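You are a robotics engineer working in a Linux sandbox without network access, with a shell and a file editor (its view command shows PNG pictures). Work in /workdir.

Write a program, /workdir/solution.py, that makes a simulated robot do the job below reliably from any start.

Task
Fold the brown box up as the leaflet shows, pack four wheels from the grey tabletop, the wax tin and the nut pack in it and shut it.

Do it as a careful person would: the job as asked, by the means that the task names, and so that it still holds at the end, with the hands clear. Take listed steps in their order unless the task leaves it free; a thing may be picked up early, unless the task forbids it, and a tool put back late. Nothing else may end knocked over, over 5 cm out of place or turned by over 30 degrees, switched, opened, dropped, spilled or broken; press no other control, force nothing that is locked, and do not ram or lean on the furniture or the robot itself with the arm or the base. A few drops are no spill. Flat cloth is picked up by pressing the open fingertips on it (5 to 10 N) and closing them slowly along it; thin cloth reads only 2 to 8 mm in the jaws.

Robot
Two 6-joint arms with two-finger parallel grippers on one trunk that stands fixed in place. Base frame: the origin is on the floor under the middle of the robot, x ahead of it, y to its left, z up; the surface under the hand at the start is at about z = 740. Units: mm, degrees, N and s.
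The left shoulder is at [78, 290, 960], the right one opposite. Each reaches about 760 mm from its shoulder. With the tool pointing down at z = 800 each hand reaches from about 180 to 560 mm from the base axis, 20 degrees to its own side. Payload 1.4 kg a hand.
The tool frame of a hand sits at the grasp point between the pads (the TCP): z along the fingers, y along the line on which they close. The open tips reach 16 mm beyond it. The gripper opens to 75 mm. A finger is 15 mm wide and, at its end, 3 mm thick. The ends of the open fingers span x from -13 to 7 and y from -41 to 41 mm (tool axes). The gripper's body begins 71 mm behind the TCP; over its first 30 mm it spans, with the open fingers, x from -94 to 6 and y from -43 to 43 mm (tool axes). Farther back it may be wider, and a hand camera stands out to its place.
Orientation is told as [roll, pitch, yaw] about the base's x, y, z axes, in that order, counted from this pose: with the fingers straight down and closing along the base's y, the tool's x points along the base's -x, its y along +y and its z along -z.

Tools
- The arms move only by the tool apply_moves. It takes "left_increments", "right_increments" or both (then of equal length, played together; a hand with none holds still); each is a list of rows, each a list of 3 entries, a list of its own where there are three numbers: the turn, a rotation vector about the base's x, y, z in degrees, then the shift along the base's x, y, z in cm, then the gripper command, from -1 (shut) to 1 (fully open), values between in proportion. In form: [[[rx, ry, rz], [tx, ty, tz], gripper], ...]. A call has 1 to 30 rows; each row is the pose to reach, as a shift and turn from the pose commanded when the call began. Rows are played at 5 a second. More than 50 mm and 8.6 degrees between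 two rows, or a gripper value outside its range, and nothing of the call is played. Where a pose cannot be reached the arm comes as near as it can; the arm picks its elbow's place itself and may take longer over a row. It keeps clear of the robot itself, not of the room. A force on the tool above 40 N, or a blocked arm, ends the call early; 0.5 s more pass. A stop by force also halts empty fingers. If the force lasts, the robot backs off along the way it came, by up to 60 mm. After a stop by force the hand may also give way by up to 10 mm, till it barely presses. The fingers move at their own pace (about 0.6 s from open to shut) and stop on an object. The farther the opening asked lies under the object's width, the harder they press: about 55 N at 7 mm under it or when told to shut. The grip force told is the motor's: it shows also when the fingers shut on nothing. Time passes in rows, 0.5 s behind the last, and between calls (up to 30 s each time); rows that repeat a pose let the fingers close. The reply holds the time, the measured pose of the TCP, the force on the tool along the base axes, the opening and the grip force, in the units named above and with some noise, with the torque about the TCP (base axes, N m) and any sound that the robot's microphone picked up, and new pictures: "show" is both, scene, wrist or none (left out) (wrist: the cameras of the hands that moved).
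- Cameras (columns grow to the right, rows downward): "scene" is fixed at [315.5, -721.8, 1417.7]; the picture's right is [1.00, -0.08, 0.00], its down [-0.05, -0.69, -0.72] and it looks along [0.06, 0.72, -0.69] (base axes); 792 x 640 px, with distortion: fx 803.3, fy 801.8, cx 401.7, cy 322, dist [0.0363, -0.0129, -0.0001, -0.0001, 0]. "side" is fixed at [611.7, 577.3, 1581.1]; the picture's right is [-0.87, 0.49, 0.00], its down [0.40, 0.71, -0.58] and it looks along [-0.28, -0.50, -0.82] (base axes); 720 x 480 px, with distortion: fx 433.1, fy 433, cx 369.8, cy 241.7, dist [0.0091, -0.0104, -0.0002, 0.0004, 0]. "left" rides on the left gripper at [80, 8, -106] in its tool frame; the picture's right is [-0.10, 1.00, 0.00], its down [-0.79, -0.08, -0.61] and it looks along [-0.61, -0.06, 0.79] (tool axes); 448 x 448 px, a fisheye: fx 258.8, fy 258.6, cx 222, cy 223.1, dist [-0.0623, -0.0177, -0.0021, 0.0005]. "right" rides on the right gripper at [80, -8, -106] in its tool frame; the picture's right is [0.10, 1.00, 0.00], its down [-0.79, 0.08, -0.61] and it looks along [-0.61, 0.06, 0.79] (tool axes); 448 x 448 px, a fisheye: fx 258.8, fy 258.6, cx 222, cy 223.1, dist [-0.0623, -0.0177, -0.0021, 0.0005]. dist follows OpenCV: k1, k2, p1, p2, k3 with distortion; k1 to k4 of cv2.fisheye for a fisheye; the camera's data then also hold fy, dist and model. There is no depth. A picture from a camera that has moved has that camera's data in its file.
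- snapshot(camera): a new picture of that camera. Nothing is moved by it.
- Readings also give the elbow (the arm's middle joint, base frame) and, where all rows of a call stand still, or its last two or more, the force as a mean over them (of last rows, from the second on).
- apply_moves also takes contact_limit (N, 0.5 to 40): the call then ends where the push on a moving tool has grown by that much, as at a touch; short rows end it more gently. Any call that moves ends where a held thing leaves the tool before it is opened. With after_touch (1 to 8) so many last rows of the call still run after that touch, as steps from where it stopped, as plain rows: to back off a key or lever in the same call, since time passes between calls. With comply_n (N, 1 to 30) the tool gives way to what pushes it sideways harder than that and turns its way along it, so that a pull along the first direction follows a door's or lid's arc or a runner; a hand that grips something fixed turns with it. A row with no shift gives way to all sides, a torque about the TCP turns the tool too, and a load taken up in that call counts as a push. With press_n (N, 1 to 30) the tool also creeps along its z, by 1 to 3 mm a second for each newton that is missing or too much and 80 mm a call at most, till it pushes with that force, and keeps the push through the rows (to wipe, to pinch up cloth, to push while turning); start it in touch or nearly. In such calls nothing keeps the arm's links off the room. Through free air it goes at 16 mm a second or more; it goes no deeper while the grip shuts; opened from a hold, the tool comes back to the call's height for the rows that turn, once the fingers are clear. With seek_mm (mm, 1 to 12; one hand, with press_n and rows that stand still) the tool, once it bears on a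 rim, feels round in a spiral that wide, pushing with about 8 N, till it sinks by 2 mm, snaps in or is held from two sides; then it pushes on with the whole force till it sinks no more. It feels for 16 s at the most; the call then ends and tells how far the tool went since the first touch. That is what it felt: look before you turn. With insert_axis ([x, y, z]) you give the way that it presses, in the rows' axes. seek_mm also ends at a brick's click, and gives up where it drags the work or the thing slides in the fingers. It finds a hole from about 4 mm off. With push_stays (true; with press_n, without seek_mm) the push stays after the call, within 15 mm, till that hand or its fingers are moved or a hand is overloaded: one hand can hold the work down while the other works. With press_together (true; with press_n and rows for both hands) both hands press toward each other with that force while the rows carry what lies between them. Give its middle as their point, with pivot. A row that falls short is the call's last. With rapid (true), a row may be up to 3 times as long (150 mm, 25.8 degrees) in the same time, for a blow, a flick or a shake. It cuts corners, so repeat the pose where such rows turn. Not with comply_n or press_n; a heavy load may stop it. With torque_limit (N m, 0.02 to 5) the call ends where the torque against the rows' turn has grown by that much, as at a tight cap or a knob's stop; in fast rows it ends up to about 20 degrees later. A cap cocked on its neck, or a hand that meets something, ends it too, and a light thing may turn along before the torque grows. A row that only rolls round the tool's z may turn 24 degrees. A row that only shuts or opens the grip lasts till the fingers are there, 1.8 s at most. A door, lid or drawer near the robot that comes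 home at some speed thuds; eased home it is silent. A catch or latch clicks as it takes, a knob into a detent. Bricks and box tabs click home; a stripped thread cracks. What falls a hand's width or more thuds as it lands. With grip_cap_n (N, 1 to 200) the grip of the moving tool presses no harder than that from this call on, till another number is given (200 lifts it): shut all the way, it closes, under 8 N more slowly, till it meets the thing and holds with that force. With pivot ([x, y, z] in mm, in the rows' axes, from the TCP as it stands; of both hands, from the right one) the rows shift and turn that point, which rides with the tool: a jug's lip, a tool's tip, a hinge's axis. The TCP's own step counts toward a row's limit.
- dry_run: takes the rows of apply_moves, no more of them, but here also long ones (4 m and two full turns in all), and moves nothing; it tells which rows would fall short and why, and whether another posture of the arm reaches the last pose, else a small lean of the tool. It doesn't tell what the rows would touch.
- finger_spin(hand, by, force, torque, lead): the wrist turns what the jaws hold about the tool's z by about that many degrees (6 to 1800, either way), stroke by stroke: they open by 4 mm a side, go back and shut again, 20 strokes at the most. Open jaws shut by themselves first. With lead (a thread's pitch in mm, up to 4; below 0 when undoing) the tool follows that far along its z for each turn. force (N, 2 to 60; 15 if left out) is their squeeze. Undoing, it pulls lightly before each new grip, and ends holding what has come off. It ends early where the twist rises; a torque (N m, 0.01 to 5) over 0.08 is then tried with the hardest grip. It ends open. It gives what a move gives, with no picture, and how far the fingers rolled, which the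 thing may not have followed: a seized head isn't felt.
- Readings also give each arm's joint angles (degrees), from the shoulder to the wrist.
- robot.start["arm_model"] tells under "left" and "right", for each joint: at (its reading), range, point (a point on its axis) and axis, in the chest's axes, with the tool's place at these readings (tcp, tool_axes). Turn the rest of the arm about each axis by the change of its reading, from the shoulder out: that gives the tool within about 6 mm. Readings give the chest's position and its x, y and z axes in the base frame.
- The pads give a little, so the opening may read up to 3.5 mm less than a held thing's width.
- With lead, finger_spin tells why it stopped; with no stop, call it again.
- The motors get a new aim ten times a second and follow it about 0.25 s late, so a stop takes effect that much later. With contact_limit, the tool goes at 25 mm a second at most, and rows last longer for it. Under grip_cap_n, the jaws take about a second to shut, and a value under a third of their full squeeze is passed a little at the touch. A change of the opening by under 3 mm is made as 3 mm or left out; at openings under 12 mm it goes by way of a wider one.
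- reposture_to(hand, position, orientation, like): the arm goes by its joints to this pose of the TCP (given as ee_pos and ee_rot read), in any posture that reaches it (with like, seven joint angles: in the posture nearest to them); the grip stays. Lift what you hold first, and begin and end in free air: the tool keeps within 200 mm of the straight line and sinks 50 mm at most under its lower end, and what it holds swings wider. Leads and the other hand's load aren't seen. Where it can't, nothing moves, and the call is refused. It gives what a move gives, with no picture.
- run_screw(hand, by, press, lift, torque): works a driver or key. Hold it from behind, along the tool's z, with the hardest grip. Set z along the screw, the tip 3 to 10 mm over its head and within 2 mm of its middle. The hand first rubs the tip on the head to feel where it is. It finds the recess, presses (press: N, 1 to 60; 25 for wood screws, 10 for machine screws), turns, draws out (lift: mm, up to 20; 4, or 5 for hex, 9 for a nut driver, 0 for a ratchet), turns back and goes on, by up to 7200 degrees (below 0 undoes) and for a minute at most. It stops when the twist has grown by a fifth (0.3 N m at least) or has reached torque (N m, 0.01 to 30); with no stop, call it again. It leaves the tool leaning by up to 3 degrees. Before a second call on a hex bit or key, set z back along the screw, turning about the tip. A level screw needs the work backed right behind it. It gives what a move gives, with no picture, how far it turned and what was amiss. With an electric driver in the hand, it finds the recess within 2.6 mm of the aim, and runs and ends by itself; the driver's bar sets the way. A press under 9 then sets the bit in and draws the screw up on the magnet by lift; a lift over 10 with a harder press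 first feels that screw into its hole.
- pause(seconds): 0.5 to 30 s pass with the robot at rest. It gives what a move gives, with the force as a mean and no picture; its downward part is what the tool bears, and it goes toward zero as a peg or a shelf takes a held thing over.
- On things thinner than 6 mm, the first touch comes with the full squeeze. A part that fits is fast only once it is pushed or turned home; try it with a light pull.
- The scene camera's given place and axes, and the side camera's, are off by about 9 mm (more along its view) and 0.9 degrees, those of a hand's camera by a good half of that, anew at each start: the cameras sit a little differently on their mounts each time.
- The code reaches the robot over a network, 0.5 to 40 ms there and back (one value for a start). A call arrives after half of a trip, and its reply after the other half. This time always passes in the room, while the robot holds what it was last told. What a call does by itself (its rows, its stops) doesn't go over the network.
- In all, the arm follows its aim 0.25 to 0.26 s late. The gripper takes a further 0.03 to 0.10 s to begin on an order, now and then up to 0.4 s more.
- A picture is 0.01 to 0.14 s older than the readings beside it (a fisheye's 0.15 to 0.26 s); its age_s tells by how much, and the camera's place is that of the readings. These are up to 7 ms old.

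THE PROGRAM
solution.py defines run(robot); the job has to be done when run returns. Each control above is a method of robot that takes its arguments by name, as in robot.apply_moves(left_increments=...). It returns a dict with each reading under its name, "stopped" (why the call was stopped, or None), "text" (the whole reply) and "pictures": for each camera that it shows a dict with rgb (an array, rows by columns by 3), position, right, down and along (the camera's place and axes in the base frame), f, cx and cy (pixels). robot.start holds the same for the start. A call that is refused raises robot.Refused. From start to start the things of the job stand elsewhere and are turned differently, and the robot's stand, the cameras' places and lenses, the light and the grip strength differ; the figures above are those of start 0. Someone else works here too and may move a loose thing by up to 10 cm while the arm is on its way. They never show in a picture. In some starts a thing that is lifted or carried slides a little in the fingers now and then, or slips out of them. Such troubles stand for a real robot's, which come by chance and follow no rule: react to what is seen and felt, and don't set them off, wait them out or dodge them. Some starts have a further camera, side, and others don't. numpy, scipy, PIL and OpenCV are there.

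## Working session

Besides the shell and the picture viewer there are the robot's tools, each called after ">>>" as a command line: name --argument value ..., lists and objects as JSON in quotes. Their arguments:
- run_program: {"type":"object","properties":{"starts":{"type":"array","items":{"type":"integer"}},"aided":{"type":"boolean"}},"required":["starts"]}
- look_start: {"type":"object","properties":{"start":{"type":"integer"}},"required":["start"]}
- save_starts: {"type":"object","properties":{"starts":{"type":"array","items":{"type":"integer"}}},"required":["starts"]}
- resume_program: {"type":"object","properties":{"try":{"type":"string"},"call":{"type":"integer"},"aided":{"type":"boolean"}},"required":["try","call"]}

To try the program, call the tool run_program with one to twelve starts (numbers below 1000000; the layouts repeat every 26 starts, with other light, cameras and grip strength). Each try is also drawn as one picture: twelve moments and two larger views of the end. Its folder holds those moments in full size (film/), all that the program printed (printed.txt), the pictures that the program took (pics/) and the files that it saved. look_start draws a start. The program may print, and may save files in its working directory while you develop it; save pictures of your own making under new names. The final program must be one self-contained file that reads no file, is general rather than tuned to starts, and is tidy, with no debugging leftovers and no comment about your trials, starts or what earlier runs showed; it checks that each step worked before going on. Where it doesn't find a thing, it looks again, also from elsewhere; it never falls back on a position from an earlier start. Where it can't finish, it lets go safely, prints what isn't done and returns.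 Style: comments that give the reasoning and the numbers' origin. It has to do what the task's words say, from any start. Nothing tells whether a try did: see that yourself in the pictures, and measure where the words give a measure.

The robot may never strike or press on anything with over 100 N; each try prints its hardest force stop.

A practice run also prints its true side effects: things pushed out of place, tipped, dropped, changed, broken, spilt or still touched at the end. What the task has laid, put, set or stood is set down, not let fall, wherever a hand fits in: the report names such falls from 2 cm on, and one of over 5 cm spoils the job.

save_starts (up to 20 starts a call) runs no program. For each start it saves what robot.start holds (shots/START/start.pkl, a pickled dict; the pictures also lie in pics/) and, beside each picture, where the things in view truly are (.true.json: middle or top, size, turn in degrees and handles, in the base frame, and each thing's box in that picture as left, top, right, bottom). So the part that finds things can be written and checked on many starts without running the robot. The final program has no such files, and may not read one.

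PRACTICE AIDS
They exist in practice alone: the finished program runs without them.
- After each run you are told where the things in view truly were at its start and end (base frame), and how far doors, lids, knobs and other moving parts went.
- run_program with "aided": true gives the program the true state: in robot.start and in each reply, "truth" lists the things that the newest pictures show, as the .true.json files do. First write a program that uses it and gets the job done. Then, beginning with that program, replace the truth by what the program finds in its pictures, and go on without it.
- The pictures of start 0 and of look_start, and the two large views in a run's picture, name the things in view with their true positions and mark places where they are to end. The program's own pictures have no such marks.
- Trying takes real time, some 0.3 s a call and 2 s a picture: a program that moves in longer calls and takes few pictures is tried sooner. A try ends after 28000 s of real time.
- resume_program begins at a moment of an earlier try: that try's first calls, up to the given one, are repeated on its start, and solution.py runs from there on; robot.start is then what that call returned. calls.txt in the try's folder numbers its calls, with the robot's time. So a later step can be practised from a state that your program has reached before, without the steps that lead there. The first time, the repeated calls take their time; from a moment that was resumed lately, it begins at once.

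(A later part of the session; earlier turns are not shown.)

View /workdir/runs/079_start5021/film.png

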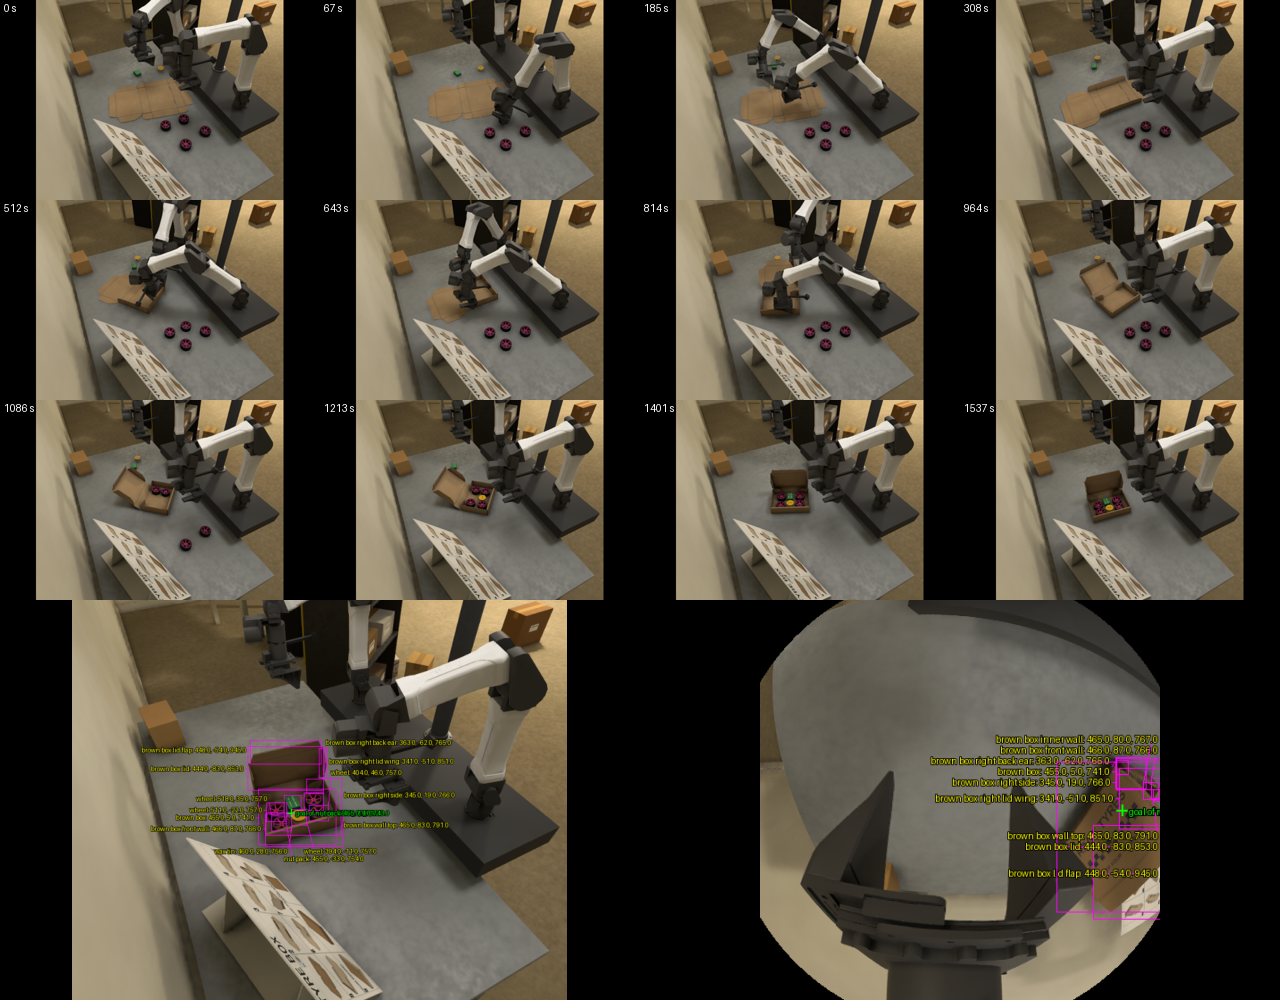

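```bash
cd /workdir; cat src/g_job.py
```

```text
# ---------------------------------------------------------------- the job

class Job(Folder, Packer):
    def fold(self, step, least):
        """A step that is to leave these creases folded by at least so much."""
        self.attempt(step, lambda: all(self.angle(name) >= angle for name, angle in least.items()), tuple(least))

    def bring(self, pose):
        self.attempt(lambda: self.move_box(pose), lambda: self.is_near(pose))

    def fold_and_lock_front_wall(self):
        """Pictures show whether the wall is rolled over; only their click tells that the tabs are in their slots."""
        self.attempt(self.fold_front_wall, lambda: self.hands.clicks and self.is_rolled(), FRONT_CREASES, tries=7)
        self.assume_front_wall_rolled()

    def is_shut(self):
        """Within 7 degrees of level, the lid's flap is two thirds of the way down behind the front wall."""
        return self.angle("back wall") + self.angle("lid") > 173

    def shut(self):
        """Without overhang the flap lands on the wall, and under their push the fingers slide up to 4 mm outward.
        An arm's error stays the same from try to try, so each try aims differently."""
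        overhangs = iter((8, 12, 4, 14))
        self.attempt(lambda: self.shut_lid(next(overhangs)), self.is_shut, LID_CREASES)

    def plan(self):
        """The steps in the leaflet's order. Each least angle lies some 10 degrees under what the card keeps of a good fold."""
        yield "find the flat box", self.survey
        yield "make room for folding", self.clear_table
        # The back ear is measured along with the right side, since a second try starts from it.
        yield "fold the right side up", partial(self.fold, self.fold_right_side, {"right side": 72, "right back ear": -20})
        yield "fold the left side up", partial(self.fold, self.fold_left_side, {"left side": 72})
        for side in ("right", "left"):
            yield f"fold the {side} front ear in", partial(self.fold, partial(self.fold_ear, side, "front"), {side + " front ear": 80})
        yield "fold and lock the front wall", self.fold_and_lock_front_wall
        for side in ("right", "left"):
            yield f"fold the {side} back ear in", partial(self.fold, partial(self.fold_ear, side, "back"), {side + " back ear": 80})
        yield "raise the back wall and the lid", partial(self.fold, self.raise_lid, {"back wall": 22})
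        for side in ("right", "left"):
            yield f"fold the {side} wing", partial(self.fold, partial(self.fold_wing, side), {side + " lid wing": 75})
        yield "fold the lid's flap", partial(self.fold, self.fold_flap, {"lid flap": 55})
        yield "turn the box for packing", partial(self.bring, PACKING_PLACE)
        yield "pack the wheels, the wax tin and the nut pack", self.pack
        yield "turn the box for shutting", partial(self.bring, SHUTTING_PLACE)
        yield "shut the lid", self.shut


def run(robot):
    job = Job(robot)
    plan = list(job.plan())
    for number, (name, step) in enumerate(plan):
        try:
            step()
        except Exception as trouble:        # whatever the cause, the hands must not stay on the work
            print(f"Could not {name}: {trouble}.")
            print("Not done: " + "; ".join(name for name, _ in plan[number:]) + ".")
            job.let_go()
            return
    print("Done: the box is folded, packed and shut.")
```

```bash
cd /workdir; sed -n 1,290p src/f_fold.py
```

```text
# ---------------------------------------------------------------- folding
# A crease keeps a little under 0.6 of the angle at which it was held, and resists with about 2 N mm for each mm of
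# its length. The angles and pushes below follow from that, and from the blank's and the fingers' sizes.

# Places for the box (x, y, yaw). By the arm model, each step's poses lie within the joints' ranges there, and keep
# the hands clear of each other, the robot's base and the leaflet.
WORK_PLACE = (385, -55, 0)          # a hand at each side
FRONT_PLACE = (430, -70, -50)       # the front wall faces the left hand
BACK_EARS_PLACE = (345, -85, 0)
REGRIP_PLACE = (350, 15, -50)       # the left wrist's range allows both of its holds on the front wall
LID_PLACE = (365, 0, -80)           # from here on the lid points at the right hand
WING_PLACES = {"right": (490, -27, -112), "left": (450, -15, -127)}
FLAP_PLACE = (385, -15, -75)
PACKING_PLACE = (370, -20, -40)     # the lid points away from both hands' ways into the box
SHUTTING_PLACE = (425, -25, -116)

HOLD = 16.0                         # N on the floor panel; twice what it takes to fold a wall
WRIST_TILT = {"left": 28, "right": 14}      # toward the robot: lets the wrist lean far over the box
DOUBLE_WALL = 10.0                  # thickness of the rolled front wall, with the ears in it
WALL_MIDDLE, WALL_OUTSIDE, WALL_TOP = -HALF_X + CARD, -HALF_X - CARD / 2, WALL + CARD       # its x and z in the box frame


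def easy_axes(hand, place, outward):
    """Fingers down and the wrist leant outward, and also toward the shoulder where the arm would else be stretched."""
    inward = unit((SHOULDER[hand] - place)[:2])
    for lean in range(0, 50, 5):
        rot = tool_axes(0, lean * inward + [0, SIGN[hand] * outward])
        joints = inverse(hand, place - rot @ TIP, rot)
        if joints is not None and joints[2] > 45:
            break
    return rot


class Folder(Worker):
    """Folds the box. Places are given in the flat blank's coordinates, and follow the panel that they are on."""

    def press(self, hand, x, y, force=HOLD):
        """Hold the box down with the lower edge of the shut fingers' ends."""
        spot = self.at((x, y, CARD), DOWN, 0, push=-force * Z)
        rot = easy_axes(hand, spot.place, 22)
        self.touch(hand, spot.but(rot=rot, point=TIP_EDGE if rot[2, 0] < 0 else TIP - 13 * X))

    def braced(self, hand, *aims, hold=-HOLD * Z, **options):
        """Move one hand while the other, which holds the box, leans against its push."""
        holder = self.hands.aim(OTHER[hand])
        paths = {hand: list(aims)}
        if hold is not None:
            paths[OTHER[hand]] = [holder.but(push=hold - aim.push * [1, 1, 0]) for aim in aims]
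        self.both(paths, **options)

    def follow(self, hand, aims, most=14, ways=(1, 1, 1), **options):
        """Go through the aims against springy card, adding to their push what each miss shows to be lacking, along
        those of the base's axes that are given. It adds 2 N at a time, so that card that yields is not overrun."""
        extra = np.zeros(3)
        for aim in aims:
            for _ in range(4):
                push = aim.push + extra
                push *= min(1, most / (np.linalg.norm(push) + 1e-9))
                self.braced(hand, aim.but(push=push), yielding=True, **options)
                miss = self.miss(hand) * ways
                extra = push - aim.push + np.clip(0.7 * self.hands.arms[hand].force_for(miss) * ways, -2, 2)
                if np.linalg.norm(miss) < 6:
                    break

    def check_hold(self, hand, what, thickness=CARD):
        """The pads give, so the opening reads up to 3.5 mm less than the card's thickness; on nothing it reads 0."""
        if not max(0.3 * thickness, thickness - 5) < self.opening(hand) < thickness + 3:
            raise Unfinished(f"the {hand} hand does not hold the {what}")

    def relax(self, hand, push=0 * Z):
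        """Take the place where the hand has come to rest as its aim, so that it no longer strains the box."""
        aim = self.hands.aim(hand)
        self.go(hand, aim.but(place=self.hands.place(hand, aim.point), push=push))

    def pinch(self, hand, what, thickness=CARD, relax=True, force=200):
        """Shut the jaws on card. Under a cap on their force they take twice as long."""
        self.go(hand, self.hands.aim(hand).but(opening=0), rest=3 if force > 55 else 6, grip_cap_n=force, yielding=True)
        self.check_hold(hand, what, thickness)
        if relax:
            self.relax(hand)

    def roll(self, hand, crease, end, push=-3 * Z, **options):
        """Swing the pinched card about its crease. The slight push keeps the crease on the table."""
        (axes, shift), start = self.belief.frames()[crease], self.angle(crease)
        axis, pivot = axes @ PANELS[crease].axis, axes @ PANELS[crease].pivot + shift
        aim = self.hands.aim(hand).but(push=push)
        self.go(hand, *[aim.turned(axis * (angle - start), pivot) for angle in steps(start, end)], **options)
        self.check_hold(hand, crease)
        self.belief.assume_crease(crease, end, 3)

    # ----- moving the box

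    def is_near(self, pose, within=(18, 18, 5)):
        return (np.abs(self.belief.x[POSE] - pose) < within).all()

    def lifting_place(self):
        """Where the right hand reaches the flat blank's back ear and also, clear of the robot's base, the middle of its
        side. Sliding doesn't turn the blank, and each degree of yaw swings those points 2.3 mm outward."""
        yaw = self.belief.x[YAW]
        return A([368 - 2.26 * yaw, -45, yaw])

    def carry_box(self, hand, pose, push=0 * Z):
        """Slide the box to that x, y and yaw with the hand that holds it."""
        change = pose - self.belief.x[POSE]
        aim, middle = self.hands.aim(hand).but(push=push), self.belief.box()[1]
        path = [aim.turned(change[2] * share * Z, middle).but(share * change * [1, 1, 0]) for share in steps(0, 1, 0.13)]
        self.go(hand, *path, rest=1)
        self.belief.x[POSE] += change

    def drag_blank(self):
        """The open fingertips hold better on the card than the card on the table (friction 0.7), so they can slide it.
        The hand and its lean are chosen so that the elbow stays well bent: a stretched arm can't keep up a push."""
        middle, goal = self.at((55, 0, CARD), DOWN, 75).place, self.lifting_place()     # about the centre of its weight
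        way = goal - self.belief.x[POSE]
        hand = min(SIGN, key=lambda hand: max(np.linalg.norm(end - SHOULDER[hand]) for end in (middle, middle + way)))
        spots = [Aim(middle, leaning(heading(hand, middle), lean), 75, TIP_EDGE, -9 * Z) for lean in (15, 25, 35)]
        self.touch(hand, min(spots, key=lambda spot: self.tightness(hand, spot) + self.tightness(hand, spot.but(way))))
        self.carry_box(hand, goal, 9 * (0.7 * unit(way) - Z))
        self.relax(hand, -9 * Z)
        self.withdraw(hand)

    def tip_box(self, hand, angle, x):
        """Pitch the box about a line across it, by the pinched wall. Returns the aims that lower it again."""
        aim = self.hands.aim(hand).but(push=0 * Z)
        aims = [aim.turned(self.way(Y) * a, self.at((x, 0, 0), DOWN, 0).place) for a in np.linspace(0, angle, 4)]
        self.go(hand, *aims, rest=1)
        return aims[::-1]

    def hold_front(self, flipped, y, height=16, lean=0, force=30):
        """The double front wall is a rigid handle for the whole box, though a hard squeeze works its tabs loose.
        The wrist's range lets the left hand hold it at yaws of 60 to -55 degrees, and flipped at -20 to -200."""
        grip = self.at((WALL_MIDDLE, y, height), tool_axes(90 if flipped else -90, (0, lean)), 40)
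        self.travel("left", grip.but(70 * Z), grip.but(40 * Z), height=125)
        self.go("left", grip)
        self.pinch("left", "front wall", DOUBLE_WALL, force=force)

    def leave_front(self):
        self.withdraw("left", 70, 35)

    def take_box_to(self, pose):
        """Bring the box there and go on holding it, with the full squeeze that the work on the lid needs."""
        if self.belief.x[YAW] > -30:
            self.hold_front(False, 25)
            self.carry_box("left", REGRIP_PLACE)
            self.leave_front()
            self.observe(["left"])
        self.hold_front(True, -68, force=200)
        self.carry_box("left", pose)
        self.observe(["right"])

    def bear_down(self):
        """The hand on the front wall presses as if on the floor panel behind it."""
        aim, spot = self.hands.aim("left"), self.at((-35, -25, 16), DOWN, 0).place
        self.go("left", aim.but(place=spot, point=(spot - aim.tcp) @ aim.rot, push=-HOLD * Z))

    def move_box(self, pose):
        """With the fingers' ends above what lies in the box; lightly, since up there a squeeze bends the wall's top."""
        self.hold_front(True, -30, 33, force=20)
        self.carry_box("left", pose)
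        self.withdraw("left", 60, 35)

    # ----- the sides

    def side_pinch(self, side, angle, opening, x=0, depth=25, tilt=None):
        """The fingers astride a side wall, their ends so far down from its upper edge."""
        s = SIGN[side]
        rot = turn(-s * 90 * X) @ turn(-(WRIST_TILT[side] if tilt is None else tilt) * Y) @ DOWN
        return self.at((x, s * (HALF_Y + WALL - depth), CARD / 2), rot, opening, panel=side + " side", angle=angle)

    def take_side(self, side, **where):
        """The jaws open 16 mm to each side of the card, and the lower finger keeps 6 mm off the table."""
        self.travel(side, self.side_pinch(side, None, 36, depth=-25, **where))
        astride = self.side_pinch(side, None, 36, **where)
        self.go(side, astride.but(max(0, TABLE + 6 - astride.lowest) * Z), speed=40)
        self.pinch(side, side + " side")

    def hold_right_side(self):
        """Pinch the right side, and slide the box to the work place by it."""
        self.take_side("right")
        if not self.is_near(WORK_PLACE):
            self.roll("right", "right side", 85, 0 * Z)
            self.carry_box("right", WORK_PLACE)
            self.observe(["left"])

    def return_to_work_place(self):
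        if not self.is_near(WORK_PLACE, (40, 40, 12)):
            self.hold_right_side()
            self.withdraw("right", opening=30)
            self.observe(SIGN)

    def set_side(self, side):
        """At 140 degrees the wall's ears touch the floor panel. Held there for 8 s, it keeps 82."""
        self.roll(side, side + " side", 140, rest=40)
        self.roll(side, side + " side", 85, 0 * Z)
        self.withdraw(side, opening=30)
        self.belief.assume_crease(side + " side", 82, 3)

    def lift_back_ear(self):
        """No finger gets under flat card. But a finger's corner, pushed on the cut edge of the small back ear, lifts it
        by friction: 5.5 N is enough for that and too little to jump the edge. Lifted to 48 degrees, the ear keeps 20."""
        rot = turn(14.6 * Z) @ turn(12 * X) @ turn(-5 * Y) @ DOWN        # one corner of one finger leads
        edge, out = A([124.2, -154, 0]), A([0.447, -0.894, 0])          # the middle and the normal of the ear's bevel

        def on_ear(gap, push, angle=0, rise=0):
            aim = self.at(edge + gap * out, DOWN, 40, TIP_EDGE - 20 * Y, push, "right back ear", angle)
            return aim.but(rise * Z, rot=self.way(rot))

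        self.travel("right", on_ear(10, 0 * Z, rise=40), on_ear(6, 0 * Z, rise=8))
        self.go("right", on_ear(3, -Z), speed=25)
        self.go("right", on_ear(-3, -5.5 * out - Z), speed=10)
        lifting = [on_ear(-3, -5.5 * out + Z * min(2, angle / 12), angle, 1.5 + min(4, angle / 6)) for angle in steps(0, 48, 8)]
        self.go("right", *lifting, speed=50, rest=8)
        self.go("right", self.hands.aim("right").but(self.way([6, -25, -5]), push=0 * Z))
        self.belief.assume_crease("right back ear", 20, 8)

    def raise_right_side(self):
        """The lower finger goes under the raised ear. Shutting the jaws on it swings the side up; rolled on to
        90 degrees, the side keeps half of that, which is enough to take it by its middle."""
        def under_ear(y, z, opening=55):
            return self.at((104, y, z), turn(45 * X) @ DOWN, opening, TIP_EDGE - opening / 2 * Y)

        self.travel("right", under_ear(-178, 30), under_ear(-170, 6), height=40)
        self.go("right", under_ear(-146, 5), speed=30)
        self.go("right", under_ear(-142, 7, 40), self.side_pinch("right", 45, 0, 111, 22, 0), speed=30, yielding=True)
        self.pinch("right", "right back ear")
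        self.belief.assume_crease("right side", 45, 6)
        self.withdraw("left")
        self.roll("right", "right side", 90, rest=8)
        self.roll("right", "right side", 50, 0 * Z)
        self.draw_back("right", opening=30)
        self.belief.assume_crease("right side", 45, 6)
        self.belief.assume_crease("right back ear", 5, 8)

    def fold_right_side(self):
        if self.angle("right side") < 25:       # too flat to be taken between the jaws
            self.attempt(self.drag_blank, lambda: self.is_near(self.lifting_place(), (18, 35, 1)))
            self.press("left", 0, 20)
            if self.angle("right back ear") < 15:
                self.lift_back_ear()
            self.raise_right_side()
            self.observe(["right"], ("right side",))
        self.hold_right_side()
        self.set_side("right")

    def raise_left_side(self):
        """The right hand tips the blank's front up, by 34 mm where the left hand's lower finger is to get under the
        left side. Lowered again, the side comes to lie on that finger."""
        def under_side(y, z):
            return self.at((-45, y, z), DOWN, 75, TIP_EDGE + 37.5 * Y).but(rot=self.side_pinch("left", 45, 0).rot)

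        self.hold_right_side()
        lower = self.tip_box("right", 10, 150)
        self.travel("left", under_side(215, 60), under_side(190, 7))
        self.go("left", under_side(140, 6))
        self.go("right", *lower)
        self.go("left", self.side_pinch("left", 45, 0, -35), speed=30, yielding=True)
        self.pinch("left", "left side")
        self.withdraw("right", opening=30)
        self.belief.assume_crease("left side", 45, 6)

    def fold_left_side(self):
        if self.angle("left side") < 25:
            self.raise_left_side()
        else:
            self.take_side("left")
        self.set_side("left")

    # ----- the ears

    def fold_ear(self, side, end):
        """The inner finger sweeps the ear round, then the jaws fold it nearly flat against its wall, so that it keeps
        a right angle and the front or back wall can come up outside it. The other hand holds the box down."""
        s, name = SIGN[side], f"{side} {end} ear"
        ahead = 1 if end == "back" else -1
        if end == "front":
            self.return_to_work_place()
        elif not self.is_near(BACK_EARS_PLACE, (25, 25, 8)):
            self.hold_front(False, 25)
            self.carry_box("left", BACK_EARS_PLACE)
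            self.leave_front()
            self.observe(SIGN)
        rot = self.side_pinch(side, None, 0, tilt=10 if end == "back" else 5).rot

        def against(angle, opening, gap=0, force=0):
            # A finger touches the ear's upper edge 15 mm behind its end, with its straight or its sloping side.
            # Nearer the crease than 40 mm, it would fold the softened wall instead.
            point = (TIP_EDGE[0] if end == "back" else -28, -s * (opening / 2 + 2), TIP[2] - 15)
            reach = np.interp(angle, [90, 140], [40, 44 if end == "back" else 50])
```

```bash
cd /workdir; sed -n 290,545p src/f_fold.py
```

```text
            reach = np.interp(angle, [90, 140], [40, 44 if end == "back" else 50])
            aim = self.at((ahead * (78.5 + reach), s * 159, -2 - gap), DOWN, opening, point, panel=name, angle=angle)
            return aim.but(rot=rot, push=self.way(-ahead * force * sin(angle) * X))

        def closing(angle, force=0):
            # The jaws span the ear and its wall, and only at the end does the outer finger come to bear on the wall.
            return against(angle, min(70, 6 + 42 * sin(angle) + (162 - angle)), 0, force)

        start = self.angle(name)
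        self.press(OTHER[side], 10, -s * 50, 10)
        self.travel(side, against(start, 70, 12).but(45 * Z), against(start, 70, 12), height=130)
        self.go(side, *[closing(angle, 1.5) for angle in steps(start, 162)], speed=80, rest=25, yielding=True)
        self.go(side, *map(closing, steps(162, 80)), speed=120, yielding=True)
        self.go(side, self.hands.aim(side).but(45 * Z), speed=120)
        self.belief.assume_crease(name, 86, 6)
        self.withdraw(OTHER[side])
        self.go_home(side)

    # ----- the front wall
    # Its three creases keep too little to be folded one by one. So the left hand, once under the flat wall,
    # stays on it till it is rolled over the ears. "Bend" is the sum of the wall top's and the inner wall's angles.

    def bend(self):
        return self.angle("wall top") + self.angle("inner wall")

    def is_rolled(self):
        """Let go, the wall stays rolled only with its tabs caught; else it springs back to a bend of 105 at the most."""
        return self.bend() > 150

    def assume_front_wall_rolled(self):
        for name, angle in (("front wall", 90), ("wall top", 80), ("inner wall", 100), ("right side", 88), ("left side", 88)):
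            self.belief.assume_crease(name, angle, 2)

    def on_front_flap(self, wall, top, inner, lean, opening, force, reach):
        """The left hand's farther fingertip on the outside of the inner wall, with the three creases at these angles."""
        axes, shift = panel_frames(dict(zip(FRONT_CREASES, (wall, top, inner))))["inner wall"]
        corner = np.interp(wall + top + inner, [160, 200], [3, 0])      # first the finger's back touches, later its pad
        return self.at(axes @ A([-reach, 25, 0]) + shift, tool_axes(-90, (-lean, 0)), opening,
                       (0, opening / 2 + corner, TIP[2]), force * axes[:, 2])

    def curling(self, bend, wall=90, effort=1):
        """The farther fingertip curls the wall top and the inner wall over by so much in all, while the nearer one
        comes to lie outside the front wall. The lean keeps that one below the wall's top. Once the flap is near level,
        the hand slides inward by the spare opening, so that has to be well under the 13 mm left to the flap's edge."""
        top, reach = min(max(bend - 15, bend / 2), 98), np.interp(bend, [24, 60], [167, 173])       # the first crease yields first
        lean = min(45, np.interp(bend, [20, 45, 84, 108, 125], [45, 35, 28, 18, 0]) + 90 - wall)
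        moment, spare = np.interp(bend, [0, 45, 80, 120], [0, 330, 330, 300]), np.interp(bend, [30, 60, 84, 108], [30, 14, 4, 0])
        tip = self.on_front_flap(wall, top, bend - top, lean, 0, 0, reach)
        span = (tip.place - self.at((-HALF_X, 0, CARD / 2), DOWN, 0).place) @ self.way([sin(wall), 0, cos(wall)]) + CARD / 2
        aim = self.on_front_flap(wall, top, bend - top, lean, span / sin(wall + lean) + spare, effort * moment / (reach - 135), reach)
        keep = np.interp(wall, [50, 90], [0, 3.5])          # N that keep the front wall from springing back
        return aim.but(push=aim.push + self.way(X) * max(0, keep - aim.push @ self.way(X)))

    def hold_for_front_wall(self):
        """Held a little beyond upright, the right side's edge is a stop for the front wall."""
        if not self.is_near(FRONT_PLACE, (40, 40, 12)):
            self.return_to_work_place()
        self.take_side("right", x=15, tilt=-20)
        self.roll("right", "right side", 93, 0 * Z)
        self.carry_box("right", FRONT_PLACE)
        self.observe(["left"])

    def raise_front_wall(self):
        """The right hand tips the box, so that the left fingers get under the flat wall and can push it up."""
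        held = self.hands.aim("right")
        self.tip_box("right", 9, 150)
        low = self.at((-155, 25, 14), tool_axes(-90, (-45, 0)), 0)
        self.travel("left", low.but(self.way([-50, 0, 60])), low.but(self.way([-45, 0, 3])))
        self.go("left", low)
        under = self.on_front_flap(14, 7, 6, 45, 0, 2.5, 152)
        self.both({"right": [held.but(push=-5 * Z - under.push * [1, 1, 0])], "left": [under]}, speed=40)
        self.braced("left", under)
        self.braced("left", *[self.on_front_flap(angle, 8, 7, 45, max(0, angle - 45), 3.5, 158) for angle in steps(14, 88)])
        for name, angle in (("front wall", 89), ("wall top", 6), ("inner wall", 5), ("left front ear", 90), ("right front ear", 90)):
            self.belief.assume_crease(name, angle, 3)
        self.belief.box_may_have_moved(6, 2)
        self.belief.fit(self.hands.look([*self.fixed_cameras, "left"]))

    def raise_sprung_wall(self, bend):
        """A wall that has sprung half way back is taken between the jaws as it stands. Until it is level, its flap
        gives by some 15 degrees under the push, and the fingertip has to go with it. Returns the bend at the end."""
        wall, given = self.angle("front wall"), max(bend, min(bend + 15, 85))
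        first = self.curling(bend - 10, wall).but(push=0 * Z)
        first = first.but(opening=min(75, first.opening + 12))
        self.travel("left", first.but(-50 * first.rot[:, 2]), height=125)
        self.go("left", first)
        self.follow("left", [self.curling(np.interp(angle, [wall, 90], [bend, given]), angle, 0) for angle in steps(wall, 90)], most=8)
        return given

    def roll_front_wall(self, start):
        """Curl the wall over from that bend on, slide the jaws down astride it, and squeeze it together."""
        def astride(opening, height, down, lean=0):
            return self.at((WALL_OUTSIDE, 25, height), tool_axes(-90, (0, lean)), opening, (0, -opening / 2, TIP[2]), (2, 0, -down))

        self.belief.assume_crease("right side", 93, 2)
        self.roll("right", "right side", 89, -5 * Z)        # the inner wall has to pass between the sides
        self.follow("left", [self.curling(bend) for bend in range(24, 61, 12) if bend > start])
        # From here on a harder push inward would only bend the ears into the inner wall's way.
        self.follow("left", [self.curling(bend) for bend in range(72, 121, 12) if bend > start - 12], ways=Z)
        if self.opening("left") > WALL:                     # the flap stands edge on between the jaws
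            raise Unfinished("the left fingers have slid off the front wall's flap")
        self.follow("left", [astride(36, 24, 10), astride(31, 19, 8)], most=18, ways=Z)
        # The sloping wall bears the hand up till it is nearly upright. The lean makes room for the right hand.
        for opening, down, lean in ((24, 6, 0), (17, 4, 0), (12, 3, 0), (12, 3, 24), (0, 2, 24)):
            self.braced("left", astride(max(opening, 9), 20, down, lean).but(opening=opening), yielding=True, rest=2)
        self.check_hold("left", "front wall", DOUBLE_WALL)
        self.assume_front_wall_rolled()
        self.relax("left", -2 * Z)
        self.withdraw("right", opening=30)

    def lock_front_wall(self):
        """The right hand presses on the wall's top while the left jaws hold the tabs over their slots. They click
        in at about 22 N once the jaws let the inner wall slide; if not, the jaws squeeze them into line again.
        It takes both hands' push, each well under the 40 N stop, to seat them so deep that the wall can be a handle."""
        self.observe(["right"])
        top = self.at((WALL_MIDDLE, -90, WALL_TOP), tool_axes(0, (0, -10)), 0, TIP - 3 * X, -27 * Z)
        felt = self.in_box(self.hands.place("left", TIP))[0]        # the wall's middle; its inner edge stands highest
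        beside = self.at((felt + 2, 45, WALL_TOP), tool_axes(-90, (0, 24)), 0, TIP_EDGE)
        self.go("left", self.hands.aim("left"), grip_cap_n=7, rest=4, yielding=True)
        self.touch("right", top)
        for opening, force in ((14, 27), (0, 29), (14, 31), (0, 27), (14, 33)):
            self.go("right", top.but(push=-force * Z), rest=2, yielding=True)
            self.go("left", self.hands.aim("left").but(opening=opening), grip_cap_n=30, rest=5, yielding=True)
            if self.hands.clicks:
                break
        self.draw_back("left", 55, 30)
        if self.hands.clicks:
            self.go("left", beside.but(14 * Z))
            self.go("left", beside.but(-3 * Z), speed=20)
            self.go("left", beside.but(push=-28 * Z), rest=15, yielding=True)
        self.withdraw("left", 40)
        self.withdraw("right", 30)

    def fold_front_wall(self):
        if self.is_rolled():
            self.hold_front(False, 25, lean=24)
        else:
            bend, self.hands.clicks = self.bend(), 0
            self.hold_for_front_wall()
            if self.angle("front wall") < 25:
                self.raise_front_wall()
            else:
                bend = self.raise_sprung_wall(bend)
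            self.roll_front_wall(bend)
        self.lock_front_wall()

    # ----- the lid

    def flap_pinch(self, opening, wall, flap, tilt=20, push=(0, 0, 0)):
        """The right hand's fingers astride the flap's free edge, 22 mm deep; the push is given in the lid's axes."""
        along, across = A([-cos(tilt), sin(tilt), 0]), A([-sin(tilt), -cos(tilt), 0])
        folds = {"back wall": wall, "lid flap": flap}
        aim = self.at((303, -10, CARD / 2), np.c_[across, np.cross(along, across), along], opening, panel="lid flap", folds=folds)
        return aim.but(push=self.way(turn(-wall * Y) @ A(push, float)))

    def raise_lid(self):
        """Tipping the box lifts the lid's end to where it can be pinched. A pull along the lid keeps its own crease
        straight, so that only the back wall's folds. Under the lid's weight the wall then rests at 35 degrees."""
        tip = 21
        self.take_box_to(LID_PLACE)
        lower = self.tip_box("left", -tip, -HALF_X)
        edge = self.at((-HALF_X, 0, 0), DOWN, 0).place
        first = self.flap_pinch(75, -3, 12).turned(self.way(Y) * -tip, edge)
        self.travel("right", first.but(-60 * first.rot[:, 2]), first, height=200)
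        self.pinch("right", "lid flap")
        holding = [self.flap_pinch(0, wall, 12).turned(self.way(Y) * (wall - tip), edge) for wall in (tip / 3, 2 * tip / 3, tip)]
        self.both({"left": lower[1:], "right": holding})
        self.bear_down()
        raising = [self.flap_pinch(0, wall, 18 - wall / 3, push=(4, 0, 1.8)) for wall in steps(tip, 91)]
        self.go("right", *raising, speed=100, rest=25, yielding=True)
        self.go("right", *[self.flap_pinch(0, wall, 0) for wall in steps(91, 42)], speed=100, yielding=True)
        for name, angle, spread in (("back wall", 35, 5), ("lid", 0, 3), ("lid flap", 0, 5)):
            self.belief.assume_crease(name, angle, spread)
        self.withdraw("right", 50, 40)
        self.leave_front()

    def fold_wing(self, side):
        """The fingers come along the crease from the lid's free end, so that a roll of the wrist folds the wing; to
        suit the wrist they lift the lid to 55 degrees. The wing has to keep a right angle to pass inside its side."""
        s, name, tilt = SIGN[side], side + " lid wing", 10
        along, across = A([-cos(tilt), -s * sin(tilt), 0]), A([sin(tilt), -s * cos(tilt), 0])

        def astride(angle, opening, folds):
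            return self.at((247, s * 132, CARD / 2), np.c_[across, np.cross(along, across), along], opening, TIP_EDGE,
                           panel=name, angle=angle, folds=folds)

        def rolling(first, last):
            return [astride(angle, 0, {"back wall": 55}) for angle in steps(first, last)]

        self.take_box_to(WING_PLACES[side])
        self.bear_down()
        start = max(30 if side == "right" else 8, self.angle(name))       # as flat as the wrist's range allows
        first = astride(start, 70, {}).but(rot=astride(start, 70, {"back wall": 53, "lid": 0}).rot)
        self.travel("right", first.but(-95 * first.rot[:, 2]), first, height=280)
        self.pinch("right", name, relax=False)
        self.go("right", *rolling(start, 160), rest=40, yielding=True)
        self.check_hold("right", name)
        self.go("right", *rolling(160, 90), yielding=True)
        self.belief.assume_crease(name, 90, 4)
        self.withdraw("right", 70, 30)
        self.leave_front()

    def fold_flap(self):
        """The flap is left at about 70 degrees: its spring against the front wall is what will hold the lid shut."""
        self.take_box_to(FLAP_PLACE)
        self.bear_down()
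        wall, start = self.angle("back wall"), max(5, self.angle("lid flap"))
        first = self.flap_pinch(50, wall, start, 40)
        self.travel("right", first.but(-60 * first.rot[:, 2]), first, height=280)
        self.pinch("right", "lid flap", relax=False)
        folding = [self.flap_pinch(0, max(wall - angle / 3, 32), angle, 40) for angle in steps(start, 125)]
        self.go("right", *folding, rest=20, yielding=True)
        self.check_hold("right", "lid flap")
        self.go("right", self.flap_pinch(0, wall, 70, 40), yielding=True)
        self.belief.assume_crease("lid flap", 71, 5)
        self.withdraw("right", 60, 30)
        self.leave_front()

    def assume_lid(self, *angles):
        for name, angle in zip(LID_CREASES, angles):
            self.belief.assume_crease(name, angle, 4)

    def shut_lid(self, overhang):
        """The right fingers push the lid over, 75 mm from its crease. The left fingers hold the box by the front wall's
        top edge; when the flap meets them they stand up, overhang the wall's inside by so much, and guide the flap
        in like a shoehorn."""
        def shoehorn(lean):
            point = TIP_EDGE - (DOUBLE_WALL + overhang) * X
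            return self.at((WALL_OUTSIDE, -45, WALL_TOP), tool_axes(180, (-lean, 0)), 30, point, -20 * Z)

        def on_lid(wall, lid, force, gap=0):
            aim = self.at((PANELS["lid"].pivot[0] + 75, 55, -gap), DOWN, 0, TIP - 3 * X, force * Z, "lid", lid, {"back wall": wall})
            lean = np.interp(wall + lid, [33, 90, 180], [78, 52, 25])       # from under the open lid to on top of the shut one
            return aim.but(rot=self.way(turn(12 * Z) @ tool_axes(90, (lean, 0))))

        self.touch("left", shoehorn(35))
        wall, lid = self.angle("back wall"), self.angle("lid")
        first = on_lid(wall, lid, 0, 15)
        self.travel("right", first.but(-90 * first.rot[:, 2]), first, height=110)
        self.go("right", *[on_lid(wall + share * (90 - wall), lid, 2.7 * share) for share in steps(0, 1, 0.17)])
        # At 63 degrees the flap's edge is just above the front wall, at 80 well down behind it.
        closing = [on_lid(90, angle, min(4.5, 2.5 + angle / 15)) for angle in (15, 30, 40, 48, 56, 63) if angle > lid]
        self.follow("right", closing, most=9, hold=None)
        self.go("left", *map(shoehorn, (26, 17, 8)), rest=2)
        self.follow("right", [on_lid(90, 74, 5)], most=9, hold=None)
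        self.go("right", on_lid(90, 80, 7))
        self.go("left", shoehorn(21), shoehorn(35))
        self.go("left", shoehorn(35).but(self.way([-25, 0, 12]), push=0 * Z))
        self.withdraw("left", 40)
        self.go("right", on_lid(90, 90, 14), rest=25)
        self.assume_lid(88, 92, 88)
        self.withdraw("right", 60)
        self.assume_lid(52, 45, 72)     # till a look shows it shut, the hands keep clear of a lid that has sprung open
```

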